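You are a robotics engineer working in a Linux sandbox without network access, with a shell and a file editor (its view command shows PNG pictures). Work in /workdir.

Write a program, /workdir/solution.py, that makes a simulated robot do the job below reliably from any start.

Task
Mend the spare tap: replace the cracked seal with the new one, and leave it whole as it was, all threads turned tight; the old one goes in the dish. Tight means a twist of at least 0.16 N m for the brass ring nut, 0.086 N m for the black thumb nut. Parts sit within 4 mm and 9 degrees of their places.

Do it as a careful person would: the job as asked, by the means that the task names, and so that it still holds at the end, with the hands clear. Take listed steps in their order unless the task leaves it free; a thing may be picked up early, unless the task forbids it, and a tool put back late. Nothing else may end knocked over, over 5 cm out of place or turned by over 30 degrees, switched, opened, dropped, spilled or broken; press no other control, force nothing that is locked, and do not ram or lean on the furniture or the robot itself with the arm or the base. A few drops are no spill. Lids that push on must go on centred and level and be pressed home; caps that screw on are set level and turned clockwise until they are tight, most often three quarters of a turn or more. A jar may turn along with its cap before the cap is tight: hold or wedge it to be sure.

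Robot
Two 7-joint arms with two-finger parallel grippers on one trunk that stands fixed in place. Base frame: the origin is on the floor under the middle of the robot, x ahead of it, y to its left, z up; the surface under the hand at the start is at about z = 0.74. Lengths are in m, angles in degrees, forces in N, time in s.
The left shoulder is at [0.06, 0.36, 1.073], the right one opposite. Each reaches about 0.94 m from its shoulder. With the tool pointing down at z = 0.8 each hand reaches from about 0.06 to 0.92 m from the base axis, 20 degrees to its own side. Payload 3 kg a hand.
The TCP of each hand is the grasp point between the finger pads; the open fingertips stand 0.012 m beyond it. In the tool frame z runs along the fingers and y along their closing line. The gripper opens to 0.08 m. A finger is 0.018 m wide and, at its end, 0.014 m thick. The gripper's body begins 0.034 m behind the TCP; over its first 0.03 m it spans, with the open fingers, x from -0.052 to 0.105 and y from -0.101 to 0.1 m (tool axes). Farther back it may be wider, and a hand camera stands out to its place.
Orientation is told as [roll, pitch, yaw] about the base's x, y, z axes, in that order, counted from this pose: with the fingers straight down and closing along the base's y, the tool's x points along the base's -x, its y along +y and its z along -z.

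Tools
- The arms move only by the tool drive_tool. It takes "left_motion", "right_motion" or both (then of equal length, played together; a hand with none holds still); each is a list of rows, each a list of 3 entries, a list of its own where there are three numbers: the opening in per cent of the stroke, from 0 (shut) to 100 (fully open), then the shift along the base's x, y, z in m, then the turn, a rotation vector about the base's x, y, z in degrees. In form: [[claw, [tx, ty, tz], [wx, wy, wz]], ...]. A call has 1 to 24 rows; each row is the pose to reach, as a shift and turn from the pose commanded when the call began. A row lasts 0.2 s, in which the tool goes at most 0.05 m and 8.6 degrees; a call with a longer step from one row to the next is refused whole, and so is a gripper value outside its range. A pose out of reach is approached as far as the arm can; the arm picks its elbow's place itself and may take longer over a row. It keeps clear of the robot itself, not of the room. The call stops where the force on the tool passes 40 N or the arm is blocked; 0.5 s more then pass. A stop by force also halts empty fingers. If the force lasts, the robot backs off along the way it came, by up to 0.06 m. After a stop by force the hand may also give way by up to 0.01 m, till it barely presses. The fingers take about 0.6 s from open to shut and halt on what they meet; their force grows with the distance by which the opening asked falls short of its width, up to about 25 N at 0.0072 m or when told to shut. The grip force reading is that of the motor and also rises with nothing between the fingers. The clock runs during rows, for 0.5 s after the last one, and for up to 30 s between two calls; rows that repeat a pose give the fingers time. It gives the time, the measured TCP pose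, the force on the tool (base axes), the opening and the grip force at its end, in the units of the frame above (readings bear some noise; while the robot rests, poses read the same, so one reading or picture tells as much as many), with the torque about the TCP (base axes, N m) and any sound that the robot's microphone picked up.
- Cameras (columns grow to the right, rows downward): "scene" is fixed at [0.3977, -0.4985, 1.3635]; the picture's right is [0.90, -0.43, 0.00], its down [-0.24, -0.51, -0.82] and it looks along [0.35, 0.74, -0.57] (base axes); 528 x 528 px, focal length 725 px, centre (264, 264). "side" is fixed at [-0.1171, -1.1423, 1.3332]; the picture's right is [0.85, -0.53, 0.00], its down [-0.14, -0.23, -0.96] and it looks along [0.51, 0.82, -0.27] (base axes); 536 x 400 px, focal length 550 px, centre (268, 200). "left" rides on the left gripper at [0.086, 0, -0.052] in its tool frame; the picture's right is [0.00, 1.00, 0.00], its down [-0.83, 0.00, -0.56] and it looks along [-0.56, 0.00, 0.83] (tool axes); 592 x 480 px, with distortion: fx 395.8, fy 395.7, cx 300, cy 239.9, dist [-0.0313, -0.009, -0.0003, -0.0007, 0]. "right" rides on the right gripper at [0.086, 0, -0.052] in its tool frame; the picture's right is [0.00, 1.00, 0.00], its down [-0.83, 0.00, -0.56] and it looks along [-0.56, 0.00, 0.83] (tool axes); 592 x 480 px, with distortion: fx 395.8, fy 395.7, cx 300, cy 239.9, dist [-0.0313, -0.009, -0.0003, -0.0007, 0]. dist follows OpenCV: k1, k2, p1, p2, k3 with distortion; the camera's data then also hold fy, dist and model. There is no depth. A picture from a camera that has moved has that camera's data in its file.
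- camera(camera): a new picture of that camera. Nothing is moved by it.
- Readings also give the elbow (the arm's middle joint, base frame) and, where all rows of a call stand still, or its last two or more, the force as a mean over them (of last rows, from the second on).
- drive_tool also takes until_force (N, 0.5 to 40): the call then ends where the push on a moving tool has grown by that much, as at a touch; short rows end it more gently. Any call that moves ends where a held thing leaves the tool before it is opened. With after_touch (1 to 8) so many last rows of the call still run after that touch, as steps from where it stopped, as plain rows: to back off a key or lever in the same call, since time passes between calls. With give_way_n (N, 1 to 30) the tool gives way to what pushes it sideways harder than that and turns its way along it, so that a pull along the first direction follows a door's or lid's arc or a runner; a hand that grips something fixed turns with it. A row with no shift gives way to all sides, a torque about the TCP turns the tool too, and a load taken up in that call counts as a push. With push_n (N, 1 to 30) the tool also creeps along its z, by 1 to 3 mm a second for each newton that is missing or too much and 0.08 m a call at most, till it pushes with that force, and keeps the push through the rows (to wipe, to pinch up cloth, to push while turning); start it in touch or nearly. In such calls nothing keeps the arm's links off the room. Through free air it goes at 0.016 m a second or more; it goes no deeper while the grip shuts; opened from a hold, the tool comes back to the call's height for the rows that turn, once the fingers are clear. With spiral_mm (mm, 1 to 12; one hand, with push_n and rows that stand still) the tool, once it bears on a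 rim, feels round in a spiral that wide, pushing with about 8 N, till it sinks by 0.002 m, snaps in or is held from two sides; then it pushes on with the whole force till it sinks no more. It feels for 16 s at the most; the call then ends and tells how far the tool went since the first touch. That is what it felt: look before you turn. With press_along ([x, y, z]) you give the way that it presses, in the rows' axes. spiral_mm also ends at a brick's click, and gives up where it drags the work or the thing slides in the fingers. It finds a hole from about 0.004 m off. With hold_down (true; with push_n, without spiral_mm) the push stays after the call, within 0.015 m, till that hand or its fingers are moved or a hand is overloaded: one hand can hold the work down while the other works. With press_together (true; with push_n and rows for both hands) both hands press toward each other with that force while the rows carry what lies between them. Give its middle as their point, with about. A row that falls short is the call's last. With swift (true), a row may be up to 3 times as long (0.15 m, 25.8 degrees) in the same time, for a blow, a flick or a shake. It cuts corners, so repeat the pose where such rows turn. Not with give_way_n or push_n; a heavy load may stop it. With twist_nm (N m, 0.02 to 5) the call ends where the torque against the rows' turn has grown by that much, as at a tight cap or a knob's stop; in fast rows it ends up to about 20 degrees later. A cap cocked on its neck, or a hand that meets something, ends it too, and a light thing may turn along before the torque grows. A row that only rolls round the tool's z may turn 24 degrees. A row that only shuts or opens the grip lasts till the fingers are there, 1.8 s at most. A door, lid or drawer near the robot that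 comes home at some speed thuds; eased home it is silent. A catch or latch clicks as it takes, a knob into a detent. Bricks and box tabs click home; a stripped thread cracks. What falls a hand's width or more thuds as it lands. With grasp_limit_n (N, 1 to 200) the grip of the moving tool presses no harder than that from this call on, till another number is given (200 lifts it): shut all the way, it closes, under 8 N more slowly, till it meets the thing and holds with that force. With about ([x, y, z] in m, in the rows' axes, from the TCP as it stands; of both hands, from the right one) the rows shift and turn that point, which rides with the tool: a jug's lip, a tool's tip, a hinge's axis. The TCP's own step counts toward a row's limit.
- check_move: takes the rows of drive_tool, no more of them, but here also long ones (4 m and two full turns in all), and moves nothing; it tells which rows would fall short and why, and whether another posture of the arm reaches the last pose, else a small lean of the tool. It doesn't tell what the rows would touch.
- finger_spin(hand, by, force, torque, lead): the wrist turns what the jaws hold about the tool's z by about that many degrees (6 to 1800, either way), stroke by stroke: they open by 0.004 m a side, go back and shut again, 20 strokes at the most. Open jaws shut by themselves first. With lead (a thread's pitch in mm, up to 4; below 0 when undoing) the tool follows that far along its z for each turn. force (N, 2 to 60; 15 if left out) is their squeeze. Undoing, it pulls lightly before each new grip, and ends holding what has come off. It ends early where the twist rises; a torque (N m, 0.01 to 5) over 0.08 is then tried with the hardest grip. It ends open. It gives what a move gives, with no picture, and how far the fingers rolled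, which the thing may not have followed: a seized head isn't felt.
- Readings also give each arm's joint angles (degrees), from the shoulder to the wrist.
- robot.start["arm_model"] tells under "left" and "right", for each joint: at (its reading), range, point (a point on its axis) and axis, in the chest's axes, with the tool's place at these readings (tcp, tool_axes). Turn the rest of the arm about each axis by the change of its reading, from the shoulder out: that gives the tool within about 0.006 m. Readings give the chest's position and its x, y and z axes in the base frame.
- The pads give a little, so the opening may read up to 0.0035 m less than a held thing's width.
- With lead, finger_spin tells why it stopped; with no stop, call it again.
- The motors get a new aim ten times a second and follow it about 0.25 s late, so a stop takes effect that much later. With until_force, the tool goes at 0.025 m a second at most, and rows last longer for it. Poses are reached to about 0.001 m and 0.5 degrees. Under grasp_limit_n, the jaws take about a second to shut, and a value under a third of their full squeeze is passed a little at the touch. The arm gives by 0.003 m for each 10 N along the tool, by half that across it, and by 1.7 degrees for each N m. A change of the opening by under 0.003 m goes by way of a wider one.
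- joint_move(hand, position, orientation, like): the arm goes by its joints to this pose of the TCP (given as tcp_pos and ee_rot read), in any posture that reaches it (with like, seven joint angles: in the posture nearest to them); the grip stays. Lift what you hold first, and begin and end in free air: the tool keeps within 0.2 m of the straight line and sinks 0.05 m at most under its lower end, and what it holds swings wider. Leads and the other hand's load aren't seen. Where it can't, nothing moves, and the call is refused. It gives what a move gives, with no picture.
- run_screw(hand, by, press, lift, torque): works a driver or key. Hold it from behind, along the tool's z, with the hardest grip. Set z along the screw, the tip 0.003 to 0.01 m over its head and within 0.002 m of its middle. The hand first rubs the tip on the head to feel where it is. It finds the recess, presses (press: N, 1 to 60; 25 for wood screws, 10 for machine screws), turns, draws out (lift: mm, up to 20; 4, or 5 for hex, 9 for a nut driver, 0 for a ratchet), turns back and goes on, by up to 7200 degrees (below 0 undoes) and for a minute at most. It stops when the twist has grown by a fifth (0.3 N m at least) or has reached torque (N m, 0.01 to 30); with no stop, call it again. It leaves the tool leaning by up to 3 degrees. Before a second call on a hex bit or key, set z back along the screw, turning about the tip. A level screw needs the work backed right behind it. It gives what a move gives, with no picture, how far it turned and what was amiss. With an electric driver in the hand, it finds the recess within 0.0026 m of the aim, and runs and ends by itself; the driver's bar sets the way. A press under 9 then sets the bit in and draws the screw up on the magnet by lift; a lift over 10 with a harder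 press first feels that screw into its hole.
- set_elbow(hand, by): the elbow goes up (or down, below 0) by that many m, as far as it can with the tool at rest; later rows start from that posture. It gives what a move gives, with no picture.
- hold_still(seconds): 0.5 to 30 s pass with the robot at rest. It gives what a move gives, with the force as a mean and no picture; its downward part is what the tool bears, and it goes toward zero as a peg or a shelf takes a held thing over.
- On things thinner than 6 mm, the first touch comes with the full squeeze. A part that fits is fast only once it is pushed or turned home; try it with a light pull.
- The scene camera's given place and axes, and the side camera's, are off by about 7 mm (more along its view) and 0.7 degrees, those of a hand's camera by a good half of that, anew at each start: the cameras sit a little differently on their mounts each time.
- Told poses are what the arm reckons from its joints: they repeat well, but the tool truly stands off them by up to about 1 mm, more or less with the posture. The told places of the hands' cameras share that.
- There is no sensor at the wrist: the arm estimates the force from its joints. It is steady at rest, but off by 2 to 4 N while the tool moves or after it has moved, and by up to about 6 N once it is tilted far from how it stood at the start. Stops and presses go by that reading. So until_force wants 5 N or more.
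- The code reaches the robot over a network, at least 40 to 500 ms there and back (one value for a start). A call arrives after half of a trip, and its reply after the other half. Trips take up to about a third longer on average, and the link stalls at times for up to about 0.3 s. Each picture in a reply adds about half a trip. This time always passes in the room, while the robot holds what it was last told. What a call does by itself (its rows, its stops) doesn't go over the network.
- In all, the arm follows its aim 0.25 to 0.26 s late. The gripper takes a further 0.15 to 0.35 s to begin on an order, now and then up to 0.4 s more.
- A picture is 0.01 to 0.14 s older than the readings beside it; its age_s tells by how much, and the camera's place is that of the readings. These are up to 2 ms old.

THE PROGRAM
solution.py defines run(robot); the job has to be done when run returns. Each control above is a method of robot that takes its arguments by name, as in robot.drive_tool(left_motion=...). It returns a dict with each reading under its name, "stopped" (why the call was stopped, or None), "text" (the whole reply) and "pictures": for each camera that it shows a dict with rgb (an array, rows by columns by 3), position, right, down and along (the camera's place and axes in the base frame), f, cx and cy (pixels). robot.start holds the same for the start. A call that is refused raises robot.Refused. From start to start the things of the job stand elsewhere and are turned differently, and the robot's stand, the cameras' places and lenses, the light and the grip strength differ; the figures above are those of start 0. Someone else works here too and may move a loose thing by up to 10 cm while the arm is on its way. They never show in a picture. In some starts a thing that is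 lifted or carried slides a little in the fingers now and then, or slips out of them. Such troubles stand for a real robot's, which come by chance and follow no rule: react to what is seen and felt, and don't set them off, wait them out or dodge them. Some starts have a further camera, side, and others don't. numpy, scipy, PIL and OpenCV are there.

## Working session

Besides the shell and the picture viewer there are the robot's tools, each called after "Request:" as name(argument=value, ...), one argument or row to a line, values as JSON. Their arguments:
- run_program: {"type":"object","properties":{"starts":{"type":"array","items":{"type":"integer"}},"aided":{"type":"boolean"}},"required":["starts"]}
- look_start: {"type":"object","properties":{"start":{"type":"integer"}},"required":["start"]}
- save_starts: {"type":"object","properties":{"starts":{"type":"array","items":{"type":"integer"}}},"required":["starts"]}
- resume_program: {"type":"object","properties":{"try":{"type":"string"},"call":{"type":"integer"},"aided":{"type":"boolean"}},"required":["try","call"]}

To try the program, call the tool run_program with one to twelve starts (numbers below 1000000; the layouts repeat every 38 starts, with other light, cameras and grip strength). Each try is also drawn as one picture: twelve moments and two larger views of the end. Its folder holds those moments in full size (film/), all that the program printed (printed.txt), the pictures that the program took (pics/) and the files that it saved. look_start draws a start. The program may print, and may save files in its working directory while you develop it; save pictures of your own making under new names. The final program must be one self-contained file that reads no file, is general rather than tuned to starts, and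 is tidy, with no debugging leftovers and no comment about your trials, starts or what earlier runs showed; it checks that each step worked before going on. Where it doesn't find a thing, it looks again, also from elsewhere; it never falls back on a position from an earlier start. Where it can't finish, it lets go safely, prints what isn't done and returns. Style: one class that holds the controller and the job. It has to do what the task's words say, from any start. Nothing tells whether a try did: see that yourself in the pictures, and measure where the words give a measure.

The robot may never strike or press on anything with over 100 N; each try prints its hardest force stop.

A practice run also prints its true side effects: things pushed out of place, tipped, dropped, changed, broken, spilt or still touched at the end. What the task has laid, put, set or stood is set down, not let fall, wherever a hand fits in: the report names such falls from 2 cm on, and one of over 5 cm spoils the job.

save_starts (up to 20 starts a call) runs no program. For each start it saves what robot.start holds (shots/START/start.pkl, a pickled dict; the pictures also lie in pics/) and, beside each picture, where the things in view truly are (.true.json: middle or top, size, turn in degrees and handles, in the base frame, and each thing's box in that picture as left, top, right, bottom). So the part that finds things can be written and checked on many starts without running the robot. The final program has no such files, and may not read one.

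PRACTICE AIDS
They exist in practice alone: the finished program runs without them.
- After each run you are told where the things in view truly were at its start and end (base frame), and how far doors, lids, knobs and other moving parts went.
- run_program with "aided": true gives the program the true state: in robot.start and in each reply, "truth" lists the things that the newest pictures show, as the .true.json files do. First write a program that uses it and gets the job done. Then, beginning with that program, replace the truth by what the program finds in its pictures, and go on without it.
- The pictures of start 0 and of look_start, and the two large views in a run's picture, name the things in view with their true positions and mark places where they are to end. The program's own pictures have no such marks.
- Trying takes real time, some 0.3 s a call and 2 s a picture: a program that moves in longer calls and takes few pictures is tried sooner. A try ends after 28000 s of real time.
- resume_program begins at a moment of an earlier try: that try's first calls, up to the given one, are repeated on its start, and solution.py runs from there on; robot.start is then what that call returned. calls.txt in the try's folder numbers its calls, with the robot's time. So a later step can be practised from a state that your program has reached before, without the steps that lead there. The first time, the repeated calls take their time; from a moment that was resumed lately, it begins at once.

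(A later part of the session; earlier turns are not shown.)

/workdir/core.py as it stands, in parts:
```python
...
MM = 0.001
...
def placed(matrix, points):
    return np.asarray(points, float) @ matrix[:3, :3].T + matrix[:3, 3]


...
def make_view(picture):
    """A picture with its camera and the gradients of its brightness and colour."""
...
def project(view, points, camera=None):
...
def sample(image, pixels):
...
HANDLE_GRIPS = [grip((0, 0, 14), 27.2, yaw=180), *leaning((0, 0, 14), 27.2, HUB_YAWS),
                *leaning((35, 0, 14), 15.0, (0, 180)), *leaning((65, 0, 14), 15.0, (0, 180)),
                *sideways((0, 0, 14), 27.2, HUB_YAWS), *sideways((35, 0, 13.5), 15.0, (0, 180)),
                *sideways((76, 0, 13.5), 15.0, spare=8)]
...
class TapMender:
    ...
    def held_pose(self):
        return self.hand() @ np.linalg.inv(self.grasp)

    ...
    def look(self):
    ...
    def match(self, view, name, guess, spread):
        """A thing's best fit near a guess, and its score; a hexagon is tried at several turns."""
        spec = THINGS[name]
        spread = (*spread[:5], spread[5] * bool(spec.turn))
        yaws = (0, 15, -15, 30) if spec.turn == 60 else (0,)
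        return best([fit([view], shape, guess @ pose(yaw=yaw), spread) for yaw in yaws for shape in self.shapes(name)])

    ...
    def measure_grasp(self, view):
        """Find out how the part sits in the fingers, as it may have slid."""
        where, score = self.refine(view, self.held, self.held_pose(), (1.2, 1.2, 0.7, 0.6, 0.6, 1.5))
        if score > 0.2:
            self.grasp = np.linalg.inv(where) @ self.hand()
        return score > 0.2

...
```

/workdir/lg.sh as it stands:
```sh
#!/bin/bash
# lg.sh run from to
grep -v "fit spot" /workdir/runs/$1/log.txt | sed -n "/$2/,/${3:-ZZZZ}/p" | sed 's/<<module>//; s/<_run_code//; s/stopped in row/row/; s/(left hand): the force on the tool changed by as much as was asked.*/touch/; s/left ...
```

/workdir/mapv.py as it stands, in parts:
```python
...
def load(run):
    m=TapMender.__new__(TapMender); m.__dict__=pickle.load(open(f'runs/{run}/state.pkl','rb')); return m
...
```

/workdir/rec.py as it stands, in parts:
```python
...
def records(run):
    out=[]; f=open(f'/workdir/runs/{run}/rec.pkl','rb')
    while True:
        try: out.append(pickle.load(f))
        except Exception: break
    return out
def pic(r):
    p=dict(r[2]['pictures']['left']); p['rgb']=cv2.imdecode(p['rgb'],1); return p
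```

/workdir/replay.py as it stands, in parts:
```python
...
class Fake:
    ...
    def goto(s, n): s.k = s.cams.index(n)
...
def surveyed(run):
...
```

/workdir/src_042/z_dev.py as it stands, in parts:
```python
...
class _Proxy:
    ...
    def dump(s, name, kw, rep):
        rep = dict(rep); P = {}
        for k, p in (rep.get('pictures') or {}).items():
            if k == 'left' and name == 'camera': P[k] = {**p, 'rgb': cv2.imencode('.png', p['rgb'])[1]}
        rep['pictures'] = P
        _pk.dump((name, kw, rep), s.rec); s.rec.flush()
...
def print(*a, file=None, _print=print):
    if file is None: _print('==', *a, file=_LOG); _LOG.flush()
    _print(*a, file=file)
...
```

Request:
run_program(
  starts=[1,4,5,12,18,20,27,30],
  aided=true,
)

```text
start 1: the program ran to its end; ended at 607 s after 215 calls; force stops 0; side effects: none; picture: runs/045_start1/film.png
truly, at the start (base frame, m): new seal middle [0.685, 0.039, 0.744], turned -109.0 degrees; swivel spout middle [0.759, 0.063, 0.814], turned -125.0 degrees; chrome handle middle [0.761, 0.115, 0.858], turned -90.0 degrees; brass ring nut middle [0.795, 0.115, 0.832], turned -90.0 degrees; chrome dome middle [0.795, 0.115, 0.845], turned -90.0 degrees; black thumb nut middle [0.795, 0.115, 0.871], turned -90.0 degrees; cracked seal middle [0.795, 0.115, 0.775], turned -90.0 degrees; dish inside top [0.705, 0.261, 0.744], turned -68.0 degrees; short siphon middle [0.76, -0.17, 0.827], turned -90.0 degrees; air valve middle [0.64, -0.19, 0.756], turned -90.0 degrees; wooden valve holder middle [0.64, -0.19, 0.748], turned -90.0 degrees; pump chamber middle [0.725, -0.27, 0.764], turned -90.0 degrees; neck gasket middle [0.635, -0.285, 0.747], turned -90.0 degrees; wooden siphon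 holder middle [0.76, -0.17, 0.77], turned -90.0 degrees; dish middle [0.705, 0.261, 0.751], turned -68.0 degrees; small pump flask middle [0.76, -0.423, 0.817], turned -90.0 degrees
truly, at the end (base frame, m): new seal middle [0.685, 0.039, 0.744], turned -109.0 degrees; swivel spout middle [0.759, 0.063, 0.814], turned -125.0 degrees; chrome handle middle [0.623, 0.144, 0.746], turned -70.0 degrees; brass ring nut middle [0.795, 0.115, 0.832], turned -90.0 degrees; chrome dome middle [0.595, 0.066, 0.746], turned -70.0 degrees; black thumb nut middle [0.796, 0.275, 0.747], turned -33.0 degrees; cracked seal middle [0.795, 0.115, 0.775], turned -90.0 degrees; dish inside top [0.705, 0.261, 0.744], turned -68.0 degrees; dish middle [0.705, 0.261, 0.751], turned -68.0 degrees; flask spout middle [0.616, -0.405, 0.751], turned -170.0 degrees; neck gasket middle [0.635, -0.285, 0.747], turned -90.0 degrees; small pump flask middle [0.76, -0.423, 0.817], turned -90.0 degrees
truly, parts that move: door lever turns from 0 (shut) to 40 (open) degrees: -0 at the start, -0 to -0 on the way, -0 at the end

start 4: the program ran to its end; ended at 601 s after 214 calls; force stops 0; side effects: none; picture: runs/045_start4/film.png
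truly, at the start (base frame, m): new seal middle [0.677, 0.325, 0.744], turned 15.0 degrees; swivel spout middle [0.759, 0.113, 0.814], turned -125.0 degrees; chrome handle middle [0.761, 0.165, 0.858], turned -90.0 degrees; brass ring nut middle [0.795, 0.165, 0.832], turned -90.0 degrees; chrome dome middle [0.795, 0.165, 0.845], turned -90.0 degrees; black thumb nut middle [0.795, 0.165, 0.871], turned -90.0 degrees; cracked seal middle [0.795, 0.165, 0.775], turned -90.0 degrees; dish inside top [0.796, 0.308, 0.744], turned -88.0 degrees; short siphon middle [0.76, -0.12, 0.827], turned -90.0 degrees; air valve middle [0.64, -0.14, 0.756], turned -90.0 degrees; door lever middle [0.489, 0.822, 1.021], turned to -0.0 degrees (shut 0.0, open 40.0); wooden valve holder middle [0.64, -0.14, 0.748], turned -90.0 degrees; neck gasket middle [0.635, -0.235, 0.747], turned -90.0 degrees; pump chamber middle [0.725, -0.22, 0.764], turned -90.0 degrees; dish middle [0.796, 0.308, 0.751], turned -88.0 degrees; wooden siphon holder middle [0.76, -0.12, 0.77], turned -90.0 degrees
truly, at the end (base frame, m): new seal middle [0.677, 0.325, 0.744], turned 15.0 degrees; swivel spout middle [0.759, 0.113, 0.814], turned -125.0 degrees; chrome handle middle [0.633, 0.156, 0.746], turned -110.0 degrees; brass ring nut middle [0.795, 0.165, 0.832], turned -90.0 degrees; chrome dome middle [0.595, -0.006, 0.746], turned -70.0 degrees; black thumb nut middle [0.665, 0.236, 0.747], turned -76.0 degrees; cracked seal middle [0.795, 0.165, 0.775], turned -90.0 degrees; dish inside top [0.796, 0.308, 0.744], turned -88.0 degrees; flask spout middle [0.616, -0.355, 0.751], turned -170.0 degrees; dish middle [0.796, 0.308, 0.751], turned -88.0 degrees; red plunger middle [0.645, -0.56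, 0.752], turned -90.0 degrees; small pump flask middle [0.76, -0.373, 0.817], turned -90.0 degrees; pump bellows middle [0.71, -0.48, 0.76], turned -90.0 degrees
truly, parts that move: door lever turns from 0 (shut) to 40 (open) degrees: -0 at the start, -0 to -0 on the way, -0 at the end

start 5: the program ran to its end; ended at 618 s after 220 calls; force stops 0; side effects: none; picture: runs/045_start5/film.png
truly, at the start (base frame, m): new seal middle [0.656, 0.06, 0.744], turned 85.0 degrees; swivel spout middle [0.759, 0.063, 0.814], turned -125.0 degrees; chrome handle middle [0.761, 0.115, 0.858], turned -90.0 degrees; brass ring nut middle [0.795, 0.115, 0.832], turned -90.0 degrees; chrome dome middle [0.795, 0.115, 0.845], turned -90.0 degrees; black thumb nut middle [0.795, 0.115, 0.871], turned -90.0 degrees; cracked seal middle [0.795, 0.115, 0.775], turned -90.0 degrees; dish inside top [0.75, 0.283, 0.744], turned -103.0 degrees; short siphon middle [0.76, -0.17, 0.827], turned -90.0 degrees; air valve middle [0.64, -0.19, 0.756], turned -90.0 degrees; pump chamber middle [0.725, -0.27, 0.764], turned -90.0 degrees; door lever middle [0.489, 0.772, 1.021], turned to -0.0 degrees (shut 0.0, open 40.0); wooden valve holder middle [0.64, -0.19, 0.748], turned -90.0 degrees; neck gasket middle [0.635, -0.285, 0.747], turned -90.0 degrees; small pump flask middle [0.76, -0.423, 0.817], turned -90.0 degrees; wooden siphon holder middle [0.76, -0.17, 0.77], turned -90.0 degrees
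truly, at the end (base frame, m): new seal middle [0.656, 0.06, 0.744], turned 85.0 degrees; swivel spout middle [0.759, 0.063, 0.814], turned -125.0 degrees; chrome handle middle [0.762, 0.41, 0.746], turned 170.0 degrees; brass ring nut middle [0.795, 0.115, 0.832], turned -90.0 degrees; chrome dome middle [0.606, 0.276, 0.746], turned -65.0 degrees; black thumb nut middle [0.65, 0.104, 0.747], turned -30.0 degrees; cracked seal middle [0.795, 0.115, 0.775], turned -90.0 degrees; dish inside top [0.75, 0.283, 0.744], turned -103.0 degrees; dish middle [0.75, 0.283, 0.751], turned -103.0 degrees; flask spout middle [0.616, -0.405, 0.751], turned -170.0 degrees; neck gasket middle [0.635, -0.285, 0.747], turned -90.0 degrees; small pump flask middle [0.76, -0.423, 0.817], turned -90.0 degrees
truly, parts that move: door lever turns from 0 (shut) to 40 (open) degrees: -0 at the start, -0 to -0 on the way, -0 at the end

start 12: the program ran to its end; ended at 694 s after 230 calls; force stops 0; side effects: none; picture: runs/045_start12/film.png
truly, at the start (base frame, m): new seal middle [0.648, 0.192, 0.744], turned 140.0 degrees; swivel spout middle [0.759, 0.163, 0.814], turned -125.0 degrees; chrome handle middle [0.761, 0.215, 0.858], turned -90.0 degrees; brass ring nut middle [0.795, 0.215, 0.832], turned -90.0 degrees; chrome dome middle [0.795, 0.215, 0.845], turned -90.0 degrees; black thumb nut middle [0.795, 0.215, 0.871], turned -90.0 degrees; cracked seal middle [0.795, 0.215, 0.775], turned -90.0 degrees; dish inside top [0.688, 0.368, 0.744], turned -72.0 degrees; short siphon middle [0.76, -0.07, 0.827], turned -90.0 degrees; air valve middle [0.64, -0.09, 0.756], turned -90.0 degrees; wooden valve holder middle [0.64, -0.09, 0.748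], turned -90.0 degrees; neck gasket middle [0.635, -0.185, 0.747], turned -90.0 degrees; pump chamber middle [0.725, -0.17, 0.764], turned -90.0 degrees; wooden siphon holder middle [0.76, -0.07, 0.77], turned -90.0 degrees
truly, at the end (base frame, m): new seal middle [0.795, 0.485, 0.744], turned 146.0 degrees; swivel spout middle [0.759, 0.163, 0.814], turned -125.0 degrees; chrome handle middle [0.651, 0.079, 0.746], turned 170.0 degrees; brass ring nut middle [0.795, 0.215, 0.832], turned -90.0 degrees; chrome dome middle [0.595, 0.526, 0.746], turned -25.0 degrees; black thumb nut middle [0.795, 0.376, 0.747], turned -36.0 degrees; cracked seal middle [0.795, 0.215, 0.775], turned -90.0 degrees; dish inside top [0.688, 0.368, 0.744], turned -72.0 degrees; dish middle [0.688, 0.368, 0.751], turned -72.0 degrees; flask spout middle [0.616, -0.305, 0.751], turned -170.0 degrees; red plunger middle [0.645, -0.51, 0.752], turned -90.0 degrees; pump bellows middle [0.71, -0.43, 0.76], turned -90.0 degrees
truly, parts that move: door lever turns from 0 (shut) to 40 (open) degrees: -0 at the start, -0 to -0 on the way, -0 at the end

start 18: the program ran to its end; ended at 583 s after 205 calls; force stops 0; side effects: none; picture: runs/045_start18/film.png
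truly, at the start (base frame, m): new seal middle [0.663, 0.008, 0.744], turned -149.0 degrees; swivel spout middle [0.759, 0.113, 0.814], turned -125.0 degrees; chrome handle middle [0.761, 0.165, 0.858], turned -90.0 degrees; brass ring nut middle [0.795, 0.165, 0.832], turned -90.0 degrees; chrome dome middle [0.795, 0.165, 0.845], turned -90.0 degrees; black thumb nut middle [0.795, 0.165, 0.871], turned -90.0 degrees; cracked seal middle [0.795, 0.165, 0.775], turned -90.0 degrees; dish inside top [0.798, 0.362, 0.744], turned -102.0 degrees; short siphon middle [0.76, -0.12, 0.827], turned -90.0 degrees; air valve middle [0.64, -0.14, 0.756], turned -90.0 degrees; pump chamber middle [0.725, -0.22, 0.764], turned -90.0 degrees; small pump flask middle [0.76, -0.374, 0.817], turned -90.0 degrees; neck gasket middle [0.635, -0.235, 0.747], turned -90.0 degrees; wooden valve holder middle [0.64, -0.14, 0.748], turned -90.0 degrees; wooden siphon holder middle [0.76, -0.12, 0.77], turned -90.0 degrees; flask leaflet middle [0.957, -0.195, 0.883], turned -90.0 degrees
truly, at the end (base frame, m): new seal middle [0.663, 0.008, 0.744], turned -149.0 degrees; swivel spout middle [0.759, 0.113, 0.814], turned -125.0 degrees; chrome handle middle [0.622, 0.157, 0.746], turned -110.0 degrees; brass ring nut middle [0.795, 0.165, 0.832], turned -90.0 degrees; chrome dome middle [0.775, 0.485, 0.746], turned -130.0 degrees; black thumb nut middle [0.676, 0.355, 0.747], turned -31.0 degrees; dish inside top [0.798, 0.362, 0.744], turned -102.0 degrees; flask spout middle [0.616, -0.355, 0.751], turned -170.0 degrees; dish middle [0.798, 0.362, 0.751], turned -102.0 degrees; red plunger middle [0.645, -0.56, 0.752], turned -90.0 degrees; small pump flask middle [0.76, -0.374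, 0.817], turned -90.0 degrees; pump bellows middle [0.71, -0.48, 0.76], turned -90.0 degrees

start 20: the program ran to its end; ended at 583 s after 207 calls; force stops 0; side effects: none; picture: runs/045_start20/film.png
truly, at the start (base frame, m): new seal middle [0.661, 0.22, 0.744], turned -159.0 degrees; swivel spout middle [0.759, 0.113, 0.814], turned -125.0 degrees; chrome handle middle [0.761, 0.165, 0.858], turned -90.0 degrees; brass ring nut middle [0.795, 0.165, 0.832], turned -90.0 degrees; chrome dome middle [0.795, 0.165, 0.845], turned -90.0 degrees; black thumb nut middle [0.795, 0.165, 0.871], turned -90.0 degrees; cracked seal middle [0.795, 0.165, 0.775], turned -90.0 degrees; dish inside top [0.797, 0.363, 0.744], turned -106.0 degrees; short siphon middle [0.76, -0.12, 0.827], turned -90.0 degrees; air valve middle [0.64, -0.14, 0.756], turned -90.0 degrees; wooden valve holder middle [0.64, -0.14, 0.748], turned -90.0 degrees; wooden siphon holder middle [0.76, -0.12, 0.77], turned -90.0 degrees; pump chamber middle [0.725, -0.22, 0.764], turned -90.0 degrees; neck gasket middle [0.635, -0.235, 0.747], turned -90.0 degrees
truly, at the end (base frame, m): new seal middle [0.661, 0.22, 0.744], turned -159.0 degrees; swivel spout middle [0.759, 0.113, 0.814], turned -125.0 degrees; chrome handle middle [0.628, 0.147, 0.746], turned -130.0 degrees; brass ring nut middle [0.795, 0.165, 0.832], turned -90.0 degrees; chrome dome middle [0.674, 0.465, 0.746], turned -70.0 degrees; black thumb nut middle [0.745, 0.265, 0.747], turned -115.0 degrees; cracked seal middle [0.795, 0.165, 0.775], turned -90.0 degrees; dish inside top [0.797, 0.363, 0.744], turned -106.0 degrees; flask spout middle [0.616, -0.355, 0.751], turned -170.0 degrees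; dish middle [0.797, 0.363, 0.751], turned -106.0 degrees; red plunger middle [0.645, -0.56, 0.752], turned -90.0 degrees; small pump flask middle [0.76, -0.373, 0.817], turned -90.0 degrees; pump bellows middle [0.71, -0.48, 0.76], turned -90.0 degrees
truly, parts that move: door lever turns from 0 (shut) to 40 (open) degrees: -0 at the start, -0 to -0 on the way, -0 at the end

start 27: the program ran to its end; ended at 576 s after 190 calls; force stops 0; side effects: none; picture: runs/045_start27/film.png
truly, at the start (base frame, m): new seal middle [0.668, 0.039, 0.744], turned 91.0 degrees; swivel spout middle [0.759, 0.063, 0.814], turned -125.0 degrees; chrome handle middle [0.761, 0.115, 0.858], turned -90.0 degrees; brass ring nut middle [0.795, 0.115, 0.832], turned -90.0 degrees; chrome dome middle [0.795, 0.115, 0.845], turned -90.0 degrees; black thumb nut middle [0.795, 0.115, 0.871], turned -90.0 degrees; cracked seal middle [0.795, 0.115, 0.775], turned -90.0 degrees; dish inside top [0.745, 0.268, 0.744], turned -90.0 degrees; short siphon middle [0.76, -0.17, 0.827], turned -90.0 degrees; air valve middle [0.64, -0.19, 0.756], turned -90.0 degrees; wooden valve holder middle [0.64, -0.19, 0.748], turned -90.0 degrees; pump chamber middle [0.725, -0.27, 0.764], turned -90.0 degrees; neck gasket middle [0.635, -0.285, 0.747], turned -90.0 degrees; wooden siphon holder middle [0.76, -0.17, 0.77], turned -90.0 degrees; small pump flask middle [0.76, -0.423, 0.817], turned -90.0 degrees; flask leaflet middle [0.957, -0.245, 0.883], turned -90.0 degrees
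truly, at the end (base frame, m): new seal middle [0.668, 0.039, 0.744], turned 91.0 degrees; swivel spout middle [0.759, 0.063, 0.814], turned -125.0 degrees; chrome handle middle [0.617, -0.067, 0.746], turned -50.0 degrees; brass ring nut middle [0.795, 0.115, 0.832], turned -90.0 degrees; chrome dome middle [0.675, 0.175, 0.746], turned -70.0 degrees; black thumb nut middle [0.596, 0.246, 0.747], turned -44.0 degrees; cracked seal middle [0.795, 0.115, 0.775], turned -90.0 degrees; dish inside top [0.745, 0.268, 0.744], turned -90.0 degrees; dish middle [0.745, 0.268, 0.751], turned -90.0 degrees; flask spout middle [0.616, -0.405, 0.751], turned -170.0 degrees; neck gasket middle [0.635, -0.285, 0.747], turned -90.0 degrees; small pump flask middle [0.76, -0.423, 0.817], turned -90.0 degrees
truly, parts that move: door lever turns from 0 (shut) to 40 (open) degrees: -0 at the start, -0 to -0 on the way, -0 at the end

start 30: the program ran to its end; ended at 493 s after 165 calls; force stops 0; side effects: none; picture: runs/045_start30/film.png
truly, at the start (base frame, m): new seal middle [0.623, 0.156, 0.744], turned 33.0 degrees; swivel spout middle [0.759, 0.113, 0.814], turned -125.0 degrees; chrome handle middle [0.761, 0.165, 0.858], turned -90.0 degrees; brass ring nut middle [0.795, 0.165, 0.832], turned -90.0 degrees; chrome dome middle [0.795, 0.165, 0.845], turned -90.0 degrees; black thumb nut middle [0.795, 0.165, 0.871], turned -90.0 degrees; cracked seal middle [0.795, 0.165, 0.775], turned -90.0 degrees; dish inside top [0.682, 0.302, 0.744], turned -84.0 degrees; short siphon middle [0.76, -0.12, 0.827], turned -90.0 degrees; air valve middle [0.64, -0.14, 0.756], turned -90.0 degrees; wooden valve holder middle [0.64, -0.14, 0.748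], turned -90.0 degrees; wooden siphon holder middle [0.76, -0.12, 0.77], turned -90.0 degrees; neck gasket middle [0.635, -0.235, 0.747], turned -90.0 degrees; pump chamber middle [0.725, -0.22, 0.764], turned -90.0 degrees; door lever middle [0.489, 0.822, 1.021], turned to -0.0 degrees (shut 0.0, open 40.0)
truly, at the end (base frame, m): new seal middle [0.623, 0.156, 0.744], turned 33.0 degrees; swivel spout middle [0.759, 0.113, 0.814], turned -125.0 degrees; chrome handle middle [0.754, 0.497, 0.746], turned -109.0 degrees; brass ring nut middle [0.795, 0.165, 0.832], turned -90.0 degrees; chrome dome middle [0.645, -0.034, 0.746], turned -170.0 degrees; black thumb nut middle [0.785, 0.325, 0.747], turned -36.0 degrees; cracked seal middle [0.795, 0.165, 0.775], turned -90.0 degrees; dish inside top [0.682, 0.302, 0.744], turned -84.0 degrees; dish middle [0.682, 0.302, 0.751], turned -84.0 degrees; flask spout middle [0.616, -0.355, 0.751], turned -170.0 degrees; red plunger middle [0.645, -0.56, 0.752], turned -90.0 degrees; small pump flask middle [0.76, -0.373, 0.817], turned -90.0 degrees; pump bellows middle [0.71, -0.48, 0.76], turned -90.0 degrees
truly, parts that move: door lever turns from 0 (shut) to 40 (open) degrees: -0 at the start, -0 to -0 on the way, -0 at the end
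```

```bash
cd /workdir && for s in 1 4 5 12 18 20 27 30; do echo "--- $s"; grep -h "^>>\|^==  " runs/045_start$s/log.txt | grep -v "DONE\|PARKED True" | cut -c1-170; done
```

```text
--- 1
>> BAND up True 0.118 faint 0.015 call 54
>> BAND flipped True 0.054 faint 0.015 call 84
>> BAND back True 0.111 faint 0.015 call 114
>> STEEP handle at[81 0 16] y0 stance 120 w15.6 True off 0.5 0.2 hand [584.0 145.8 787.2] y120.9 t50.0
>> STEEP handle at[4 -2 16] y-30 stance -130 w27.2 True off 0.7 1.1 hand [632.4 182.7 788.2] y-149.3 t50.1
>> STEEP dome at[5 0 16] y0 stance -130 w45.7 True off 0.6 0.2 hand [610.8 243.1 787.4] y-150.1 t50.0
>> STEEP new seal NOROOM
--- 4
>> BAND up True 0.143 faint 0.009 call 54
>> BAND flipped True 0.03 faint 0.009 call 84
>> BAND back True 0.137 faint 0.009 call 114
>> STEEP handle at[81 0 16] y0 stance -130 w15.3 True off 0.3 0.7 hand [594.5 117.1 786.2] y-119.8 t50.1
>> STEEP handle at[4 -2 16] y-30 stance -130 w26.8 True off 1.0 0.1 hand [631.4 174.1 786.4] y-148.1 t50.3
>> STEEP dome at[5 0 16] y0 stance 120 w45.1 True off 0.7 0.1 hand [622.1 60.3 785.9] y119.9 t49.9
>> STEEP thumb nut NOROOM
--- 5
>> BAND up True 0.113 faint 0.012 call 54
>> BAND flipped True 0.029 faint 0.012 call 84
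>> BAND back True 0.106 faint 0.011 call 114
>> STEEP handle at[81 0 16] y0 stance 120 w15.5 True off 0.6 0.6 hand [594.0 207.2 786.0] y120.5 t49.8
>> STEEP handle at[40 0 16] y0 stance 120 w15.5 True off 1.3 0.8 hand [605.3 260.4 786.0] y120.7 t50.0
>> STEEP dome at[5 0 16] y0 stance -130 w45.5 True off 0.8 0.1 hand [631.1 -38.0 785.9] y-149.9 t50.0
>> STEEP thumb nut at[5 0 17] y0 stance -130 BLOCKED
--- 12
>> BAND up True 0.091 faint 0.01 call 54
>> BAND flipped True 0.025 faint 0.01 call 84
>> BAND back True 0.098 faint 0.01 call 114
>> STEEP handle at[81 0 16] y0 stance 120 w15.4 True off 0.5 0.2 hand [583.7 85.0 786.0] y119.8 t50.0
>> STEEP handle at[40 0 16] y0 stance -130 w15.4 True off 1.0 0.1 hand [613.1 269.1 786.0] y-140.0 t50.0
>> STEEP dome at[5 0 16] y0 stance -130 w45.4 True off 0.8 0.3 hand [620.5 279.3 786.2] y-135.0 t49.9
>> STEEP new seal at[5 0 16] y0 stance -130 w48.2 True off 0.4 0.3 hand [642.0 189.6 786.6] y-150.2 t49.9
--- 18
>> BAND up True 0.141 faint 0.025 call 54
>> BAND flipped True 0.033 faint 0.025 call 84
>> BAND back True 0.125 faint 0.025 call 114
>> STEEP handle at[81 0 16] y0 stance 120 w15.3 True off 0.4 0.6 hand [583.2 176.1 786.7] y119.5 t49.9
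>> STEEP handle at[5 0 16] y0 stance -130 BLOCKED
>> STEEP dome NOROOM
>> STEEP thumb nut at[5 0 17] y0 stance -130 w19.9 True off 1.2 0.1 hand [680.5 340.5 786.9] y-135.0 t50.2
--- 20
>> BAND up True 0.142 faint 0.011 call 55
>> BAND flipped True 0.064 faint 0.011 call 85
>> BAND back True 0.072 faint 0.011 call 115
>> STEEP handle at[81 0 16] y0 stance -130 w15.4 True off 0.1 0.5 hand [604.7 433.6 786.3] y-139.4 t49.9
>> STEEP handle at[5 0 16] y0 stance -130 BLOCKED
>> STEEP dome at[5 0 16] y0 stance -130 w45.5 True off 0.6 0.1 hand [690.3 450.6 786.5] y-150.0 t50.0
>> STEEP new seal NOROOM
--- 27
>> BAND up True 0.102 faint 0.018 call 54
>> FAIL swing flipped RuntimeError('there is no room to turn the handle over') calls 54 61
>> BAND flipped True 0.113 faint 0.019 call 71
>> FAIL swing back RuntimeError('there is no room to turn the handle over') calls 71 78
>> BAND back True 0.097 faint 0.019 call 88
>> STEEP handle at[81 0 16] y0 stance 120 w15.2 True off 0.8 0.8 hand [582.6 -23.0 786.4] y121.9 t50.0
>> STEEP handle at[40 0 16] y0 stance 120 w15.2 True off 0.6 1.1 hand [602.7 -59.0 786.2] y121.5 t50.1
>> STEEP dome NOROOM
>> STEEP thumb nut at[5 0 17] y0 stance -130 w19.8 True off 0.8 0.0 hand [631.1 122.8 787.7] y-135.0 t50.0
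--- 30
>> BAND up True 0.121 faint 0.018 call 54
>> FAIL swing flipped RuntimeError('there is no room to turn the handle over') calls 54 61
>> BAND flipped True 0.115 faint 0.018 call 71
>> FAIL swing back RuntimeError('there is no room to turn the handle over') calls 71 78
>> BAND back True 0.119 faint 0.018 call 88
>> STEEP handle at[81 0 16] y0 stance 120 w15.5 True off 0.6 0.5 hand [582.7 434.6 786.4] y121.6 t49.9
>> STEEP handle at[5 0 16] y0 stance 120 BLOCKED
>> STEEP dome NOROOM
>> STEEP thumb nut NOROOM
```

```bash
cd /workdir && W=200 ./lg.sh 045_start1 "BAND up" "BAND flipped" | grep -v " fit " | head -70
```

```text
>> BAND up True 0.118 faint 0.015 call 54
>> DONE first calls 46 54
#55 292s move n17 p[646.2 385.5 784.9] r[0 2.8 39.7] F[0 -0 1] Tz0.10 w27.2 
 T handle [618 363 776] y-50 t0 f0.77
#56 LOOK look<set_down<park
#57 293s move n2 p[646.2 385.3 784.7] r[-0.2 2.3 39.6] F[0 -0 1] Tz0.08 w27.2 
#58 296s feel n8 p[646 385.4 755.1] r[-0.2 2.3 39.7] F[0 1 2] Tz0.29 w27.2 
 T handle [618 362 746] y-50 t0 f0.74
#59 297s set_opening n1 p[646.1 385.3 755.1] r[-0.3 2.3 40.2] F[0 0 3] Tz0.34 w43.2 
 T handle [619 362 746] y-50 t0 f0.74
#60 298s move n3 p[645.8 385.1 830] r[-0.3 2.3 40.2] F[1 -0 2] Tz0.06 w43.2 
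#61 LOOK look<park<swing_over
#62 304s move n24 p[653.7 208 942.7] r[0.3 12.4 -117.3] F[1 -1 2] Tz0.20 w50.2 
#63 307s move n10 p[588.3 335.8 832.8] r[0.1 49.9 -139.4] F[2 -1 5] Tz0.30 w50.2 
#64 LOOK look<pick<swing_over
#65 309s move n3 p[588.5 335.5 787] r[0.2 50 -138.8] F[1 1 4] Tz0.13 w27.2 
#66 311s feel n8 p[587.7 334.6 757.5] r[0.2 50 -138.8] F[2 0 4] Tz0.20 w27.2 
#67 312s shut n1 grasp=200 p[588 334.8 757.6] r[0.2 50 -138.8] F[2 0 3] Tz0.18 w15.5 
 T handle [618 362 746] y-49 t0 f0.74
#68 313s move n2 p[587.9 334.9 787.4] r[0.2 49.9 -138.8] F[1 -1 3] Tz0.24 w15.5 
 T handle [618 362 776] y-49 t0 f0.77
#69 317s move<swing_over<<lambda> n17 p[603.4 348.6 836.7] r[0.3 -55 -139.4] F[1 -0 1] Tz0.14 w15.5 
 T handle [587 334 799] y-49 t105 f0.751
#70 319s swing_over<<lambda><attempt n5 grasp=8 p[621 362.9 822.8] r[0.6 -55 -139.5] F[2 1 8] Tz0.26 w15.8 
 T handle [601 346 787] y-49 t111 f0.74
#71 322s swing_over<<lambda><attempt n7 grasp=8 p[638.1 378.1 792.1] r[0.4 -35 -139.3] F[-0 -0 2] Tz0.18 w16 
 T handle [605 349 772] y-49 t145 f0.74
#72 324s swing_over<<lambda><attempt n6 grasp=8 p[648 386.7 761.3] r[0.1 0 -139.4] F[1 0 2] Tz0.24 w16 
 T handle [608 352 754] y-49 t170 f0.74
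#73 325s set_opening n1 p[647.9 386.6 761.2] r[0 -0.1 -139.5] F[0 0 3] Tz0.17 w26.9 
 T handle [609 352 745] y-48 t177 f0.737
#74 326s move<swing_over<<lambda> n3 p[647.5 386.6 835.7] r[0 0 -139.5] F[-1 1 1] Tz0.10 w26.9 
#75 331s move n21 p[589.7 353 911.7] r[0.1 -0.1 -0.6] F[1 0 2] Tz0.12 w26.9 
#76 LOOK look<inspect<locate
>> DONE swing flipped calls 54 76
#77 340s move n21 p[584.5 329.4 831] r[0.1 0.1 -138] F[0 1 2] Tz0.15 w50 
#78 LOOK look<pick<fetch
#79 342s move n3 p[584.8 329.8 785.6] r[-0.2 -0.1 -137.5] F[2 -0 2] Tz0.09 w42.8 
#80 344s feel n8 p[584.9 330 756.1] r[-0.1 -0.1 -137.5] F[0 2 2] Tz0.31 w42.8 
#81 346s shut n1 grasp=200 p[584.1 330 755.6] r[0.1 0.3 -137.5] F[-1 1 3] Tz0.38 w27.2 
 T handle [609 352 745] y-49 t178 f0.737
#82 347s move n2 p[584.8 329.5 785.3] r[0.1 0.2 -137.5] F[-0 -0 2] Tz0.06 w27.2 
 T handle [609 351 775] y-49 t178 f0.767
#83 352s move n21 p[796.4 115.3 910.4] r[0.1 0.2 0.1] F[1 -0 4] Tz0.30 w27.2 
 T handle [762 116 900] y89 t178 f0.892
#84 LOOK look<_band<<lambda>
>> BAND flipped True 0.054 faint 0.015 call 84
```

```bash
cd /workdir && for s in 5 18 20 30; do echo "--- $s"; grep -v " fit " runs/045_start$s/log.txt | grep -B9 "BLOCKED" | cut -c1-210; done; grep -h "feel<descend" runs/045*/log.txt | grep STOP | cut -c1-150
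```

```text
--- 5
#210 598s move<set_down<park left_=3 p[602.3 273.9 830.7] r[-0.2 49.9 -145.2] F[2 0 1] Tz-0.18 w58.5  
#211 LOOK look<park<steep
>> PARKED True
>> DONE dome calls 196 211
#212 601s move<travel<pick left_=7 p[651.3 192.4 832.1] r[0.2 50.3 -135.0] F[2 0 0] Tz-0.10 w49.6  
#213 LOOK look<pick<steep
#214 608s move<travel<inspect left_=24 p[636.1 201.2 910.1] r[0.0 -0.2 -15.6] F[0 1 1] Tz-0.23 w49.6  
#215 609s move<travel<inspect left_=1 p[635.4 200.9 910.4] r[0.0 -0.1 -15.5] F[0 1 0] Tz-0.23 w49.6  
#216 LOOK look<inspect<locate
>> STEEP thumb nut at[5 0 17] y0 stance -130 BLOCKED
--- 18
#149 475s move<set_down<park left_=3 p[624.6 153.8 829.1] r[0.1 -0.1 60.6] F[0 -1 -2] Tz-0.09 w43.0  
#150 LOOK look<park<steep
#151 482s move<travel<pick left_=24 p[671.0 211.4 940.0] r[0.1 0.1 -102.6] F[0 -0 -0] Tz0.10 w50.0  
#152 485s move<travel<pick left_=12 p[619.9 149.5 831.7] r[-0.3 50.1 -120.0] F[2 1 -1] Tz-0.03 w50.0  
#153 LOOK look<pick<steep
#154 486s move<descend<pick left_=3 p[620.8 149.1 786.4] r[-0.3 50.1 -120.0] F[3 -0 2] Tz0.14 w39.0  
#155 489s feel<descend<pick left_=8 until=7.0 p[620.8 149.0 759.5] r[-0.3 49.9 -120.0] F[1 3 2] Tz-0.12 w39.0  STOP stopped in row 8 (left hand): the force on the tool changed by as much as was asked; the c
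      T chrome handle [608 124 746] y-30.0 t0 foot 0.74
#156 490s move<descend<pick left_=3 p[620.9 149.0 834.4] r[0.0 50.0 -119.9] F[2 -0 -0] Tz0.13 w39.0  
>> STEEP handle at[5 0 16] y0 stance -130 BLOCKED
--- 20
#150 476s move<set_down<park left_=3 p[663.7 483.5 829.1] r[0.1 0.9 38.9] F[1 -0 -1] Tz-0.08 w43.1  
#151 LOOK look<park<steep
#152 482s move<travel<pick left_=24 p[669.7 280.4 940.0] r[0.1 12.5 -118.0] F[1 -1 -0] Tz-0.13 w50.2  
#153 485s move<travel<pick left_=10 p[659.0 479.9 831.1] r[0.2 49.9 -140.3] F[1 -1 1] Tz-0.13 w50.2  
#154 LOOK look<pick<steep
#155 486s move<descend<pick left_=3 p[660.0 480.4 786.4] r[0.3 49.9 -140.3] F[3 2 1] Tz-0.23 w39.2  
#156 489s feel<descend<pick left_=8 until=7.0 p[659.7 481.2 759.5] r[0.3 49.8 -140.4] F[0 -1 3] Tz-0.08 w39.2  STOP stopped in row 8 (left hand): the force on the tool changed by as much as was asked; the c
      T chrome handle [637 462 746] y-50.0 t0 foot 0.74
#157 490s move<descend<pick left_=3 p[659.8 481.0 834.9] r[0.2 49.9 -140.4] F[2 -0 -1] Tz-0.11 w39.2  
>> STEEP handle at[5 0 16] y0 stance -130 BLOCKED
--- 30
#122 407s set_opening<let_go<set_down left_=1 p[624.9 365.4 754.1] r[0.0 0.6 -61.4] F[0 0 2] Tz0.03 w42.9  
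#123 408s move<set_down<park left_=3 p[624.5 365.4 829.7] r[0.0 0.6 -61.4] F[-0 -0 0] Tz-0.05 w42.9  
#124 LOOK look<park<steep
#125 414s move<travel<pick left_=24 p[640.6 318.9 940.8] r[-0.1 33.4 93.4] F[1 -0 0] Tz-0.10 w50.2  
#126 416s move<travel<pick left_=8 p[622.8 370.3 831.5] r[-0.1 50.1 119.5] F[0 1 2] Tz0.07 w50.2  
#127 LOOK look<pick<steep
#128 418s move<descend<pick left_=3 p[623.3 370.2 786.6] r[-0.2 50.0 118.9] F[-0 1 2] Tz0.10 w38.9  
#129 421s feel<descend<pick left_=8 until=7.0 p[624.0 370.7 759.7] r[-0.2 49.9 118.9] F[-1 2 3] Tz0.19 w38.9  STOP stopped in row 8 (left hand): the force on the tool changed by as much as was asked; the c
#130 422s move<descend<pick left_=3 p[623.7 370.2 835.2] r[-0.2 50.0 118.9] F[0 2 1] Tz0.15 w38.9  
>> STEEP handle at[5 0 16] y0 stance 120 BLOCKED
#43 271s feel<descend<set_down left_=8 until=7.0 p[796.9 274.9 757.1] r[-0.1 0.4 0.0] F[1 1 3] Tz0.36 w19.9  STOP stopped in row 8 (left hand): the fo
#118 428s feel<descend<set_down left_=8 until=7.0 p[624.4 77.3 755.9] r[0.0 0.6 -58.9] F[2 0 4] Tz0.51 w27.2  STOP stopped in row 8 (left hand): the f
#43 269s feel<descend<set_down left_=8 until=7.0 p[684.7 344.2 755.6] r[0.1 -0.1 0.1] F[0 -1 0] Tz-0.03 w19.6  STOP stopped in row 8 (left hand): the 
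#118 422s feel<descend<set_down left_=8 until=7.0 p[625.1 104.4 754.4] r[-0.1 1.6 -58.7] F[-1 -0 1] Tz0.07 w27.0  STOP stopped in row 8 (left hand): t
#147 473s feel<descend<set_down left_=8 until=7.0 p[624.4 153.8 754.2] r[0.1 0.4 60.6] F[1 -2 0] Tz0.02 w27.0  STOP stopped in row 8 (left hand): the 
#155 489s feel<descend<pick left_=8 until=7.0 p[620.8 149.0 759.5] r[-0.3 49.9 -120.0] F[1 3 2] Tz-0.12 w39.0  STOP stopped in row 8 (left hand): the 
#167 514s feel<descend<set_down left_=8 until=7.0 p[653.2 145.5 753.9] r[0.2 0.6 -19.9] F[-0 1 2] Tz-0.03 w27.0  STOP stopped in row 8 (left hand): th
#59 298s feel<descend<set_down left_=8 until=7.0 p[664.0 483.3 753.7] r[-0.2 1.0 39.8] F[2 1 0] Tz-0.01 w27.1  STOP stopped in row 8 (left hand): the 
#148 474s feel<descend<set_down left_=8 until=7.0 p[663.7 483.3 754.0] r[-0.2 0.6 38.8] F[0 -1 0] Tz-0.14 w27.1  STOP stopped in row 8 (left hand): th
#156 489s feel<descend<pick left_=8 until=7.0 p[659.7 481.2 759.5] r[0.3 49.8 -140.4] F[0 -1 3] Tz-0.08 w39.2  STOP stopped in row 8 (left hand): the 
#92 356s feel<descend<set_down left_=8 until=7.0 p[625.2 364.0 754.9] r[-0.3 0.5 -61.3] F[1 -0 2] Tz-0.06 w27.1  STOP stopped in row 8 (left hand): th
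#121 406s feel<descend<set_down left_=8 until=7.0 p[624.9 365.4 754.1] r[0.0 0.6 -60.9] F[0 0 2] Tz0.02 w27.1  STOP stopped in row 8 (left hand): the 
#129 421s feel<descend<pick left_=8 until=7.0 p[624.0 370.7 759.7] r[-0.2 49.9 118.9] F[-1 2 3] Tz0.19 w38.9  STOP stopped in row 8 (left hand): the f
#118 426s feel<descend<set_down left_=8 until=7.0 p[634.6 185.3 753.8] r[0.0 0.4 59.0] F[1 1 0] Tz0.08 w26.8  STOP stopped in row 8 (left hand): the f
#176 534s feel<descend<set_down left_=8 until=7.0 p[665.8 145.3 753.7] r[-0.5 0.5 -20.2] F[1 -1 -1] Tz0.04 w26.8  STOP stopped in row 8 (left hand): t
#88 361s feel<descend<set_down left_=8 until=7.0 p[625.0 263.7 753.6] r[-0.2 0.9 58.6] F[2 1 0] Tz-0.14 w27.2  STOP stopped in row 8 (left hand): the 
#176 532s feel<descend<set_down left_=8 until=7.0 p[755.9 376.0 754.2] r[-0.3 -0.2 -101.3] F[0 1 0] Tz-0.04 w27.2  STOP stopped in row 8 (left hand): 
#208 595s feel<descend<set_down left_=8 until=7.0 p[602.8 274.0 755.9] r[-0.2 49.9 -145.2] F[1 1 2] Tz-0.01 w45.5  STOP stopped in row 8 (left hand): 
```

```bash
cd /workdir && cat rec.py | head -40; cat > u11.py <<'EOF'
from replay import *
from core import *
import re, pickle
out=[]
for s in (1,4,5,12,18,20,27,30):
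    run=f'045_start{s}'; L=open(f'runs/{run}/log.txt').read().split('\n')
    R=records(run)
    for i,l in enumerate(L):
        b=re.match(r'>> BAND (\w+) \w+ (\S+) .*call (\d+)',l)
        if not b: continue
        n=int(b[3]); r=R[n]; v=make_view(pic(r)); flipped=b[1]=='flipped' and s not in (27,30)
        out.append((s,n,flipped,v,r[2],pic(r)['rgb']))
    print(s,[l for l in L if l.startswith('tap')])
pickle.dump(out,open('v/band_raw.pkl','wb'))
ims=[o[5][240:480,200:400,::-1] for o in out if o[0] not in (27,30)]
ims=[cv2.resize(i,None,fx=1.25,fy=1.25,interpolation=cv2.INTER_CUBIC) for i in ims]
cv2.imwrite('tmp.png',np.vstack([np.hstack(ims[k::3]) for k in range(3)]))
EOF
python3 u11.py
```

```text
import pickle, cv2, numpy as np
def records(run):
    out=[]; f=open(f'/workdir/runs/{run}/rec.pkl','rb')
    while True:
        try: out.append(pickle.load(f))
        except Exception: break
    return out
def pic(r):
    p=dict(r[2]['pictures']['left']); p['rgb']=cv2.imdecode(p['rgb'],1); return p
1 ['tap [796.2 115.7 741.6] y0.1 t0.0']
4 ['tap [794.8 166.4 739.8] y0.0 t0.0']
5 ['tap [796.2 115.7 740.0] y0.1 t0.0']
12 ['tap [793.9 214.3 740.1] y-0.1 t0.0']
18 ['tap [793.7 164.3 740.1] y-0.2 t0.0']
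20 ['tap [793.7 163.8 739.9] y-0.0 t0.0']
27 ['tap [795.2 116.3 740.4] y0.0 t0.0']
30 ['tap [795.6 166.0 740.3] y-0.0 t0.0']
```

View /workdir/tmp.png

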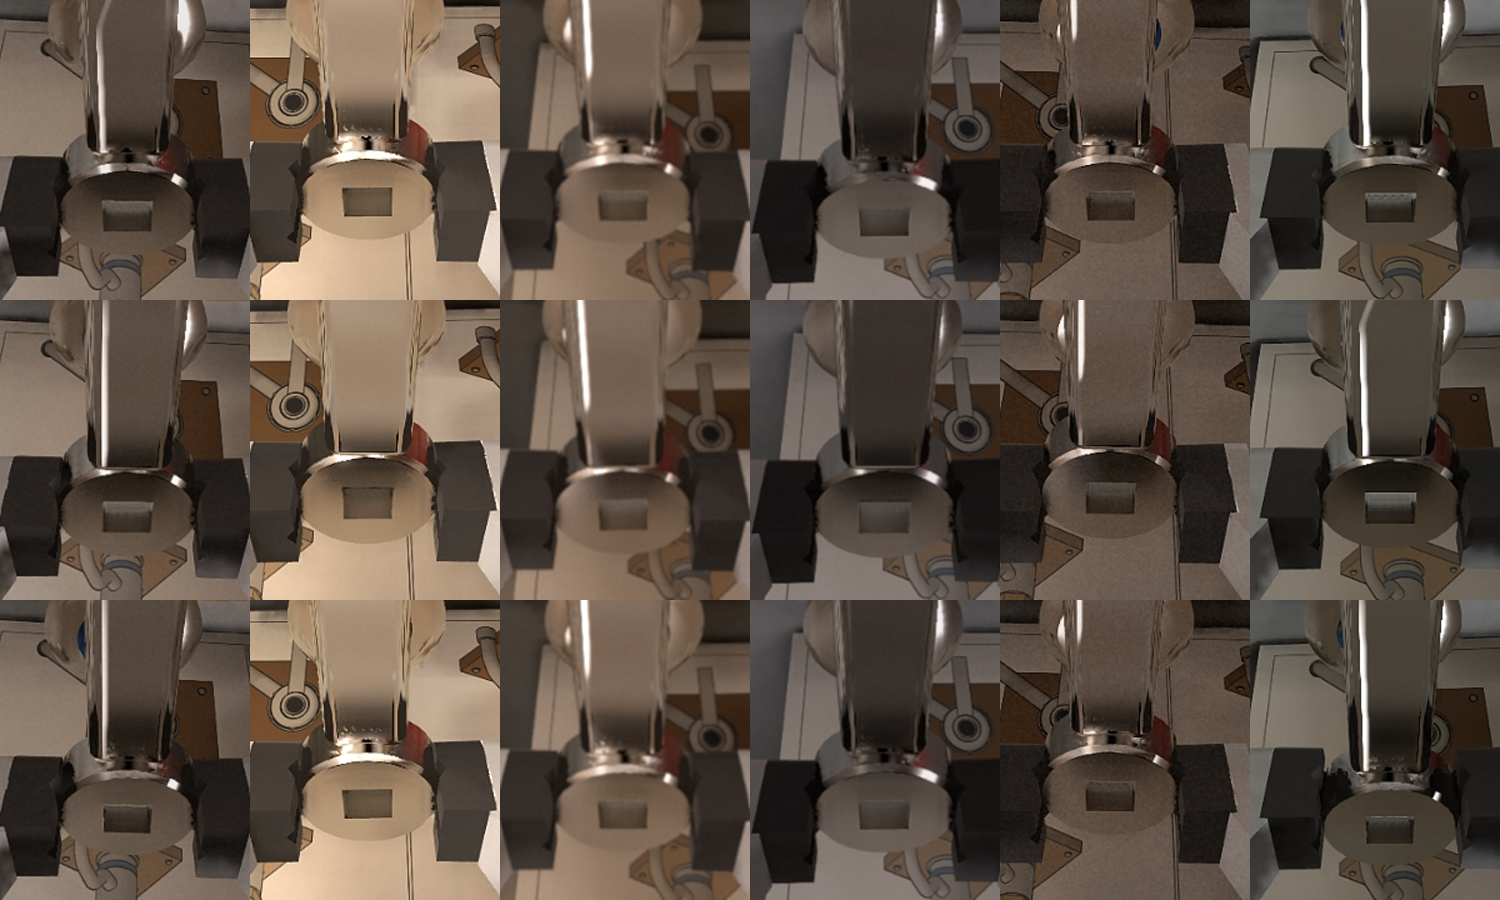

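```bash
cd /workdir && cat > u12.py <<'EOF'
from replay import *
from core import *
import re, pickle
out=[]
for s in (1,4,5,12,18,20,27,30):
    run=f'045_start{s}'; L=open(f'runs/{run}/log.txt').read().split('\n')
    m=surveyed(run); R=m.robot.R
    pickle.dump({k: v for k, v in m.__dict__.items() if k in ('mount', 'grey', 'tap', 'home', 'mounted', 'lying', 'clutter', 'ground', 'bench', 'brink')}, open(f'v/{run}.pkl', 'wb'))
    for i,l in enumerate(L):
        b=re.match(r'>> BAND (\w+) \w+ (\S+) .*call (\d+)',l)
        if not b: continue
        n=int(b[3]); m.robot.goto(n); m.held=None; m.reading=R[n-1][2]; m.held='handle'; m.hold=HANDLE_GRIPS[0]; v=m.look(); m.grasp=HANDLE_GRIPS[0].hand
        m.measure_grasp(v); m.measure_grasp(v)
        out.append((f'{s}_{b[1]}',b[1]=='flipped' and s not in (27,30),v,m.held_pose()))
for tag,v,W,s in pickle.load(open('v/held.pkl','rb')):
    if tag!='FLIP286': out.append((tag,tag.startswith('FLIP'),v,W))
pickle.dump(out,open('v/band.pkl','wb'))
EOF
timeout 560 python3 u12.py; cat > u13.py <<'EOF'
from core import *
import pickle
D=pickle.load(open('v/band.pkl','rb')); ims=[]
G=np.array([[(14.3,y,z) for y in np.arange(-8,8.01,0.125)] for z in np.arange(2,14,0.125)])*MM
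for tag,f,v,W in sorted(D,key=lambda d:d[1]):
    px=project(v,placed(W,G)); c=np.exp(sample(v.colour,px)[...,0])-16; im=cv2.cvtColor(np.clip(c*1.3,0,255).astype(np.uint8),cv2.COLOR_GRAY2BGR)
    for z in (6,8,10,12): cv2.line(im,(0,int((z-2)*8)),(6,int((z-2)*8)),(0,255,0),1)
    cv2.putText(im,tag[-9:],(8,12),0,0.4,(0,0,255) if f else (255,255,0),1); ims.append(im)
while len(ims)%11: ims.append(0*ims[0])
cv2.imwrite('tmp.png',np.vstack([np.hstack(ims[k:k+11]) for k in range(0,len(ims),11)]))
EOF
python3 u13.py
```

```text
(no output)
```

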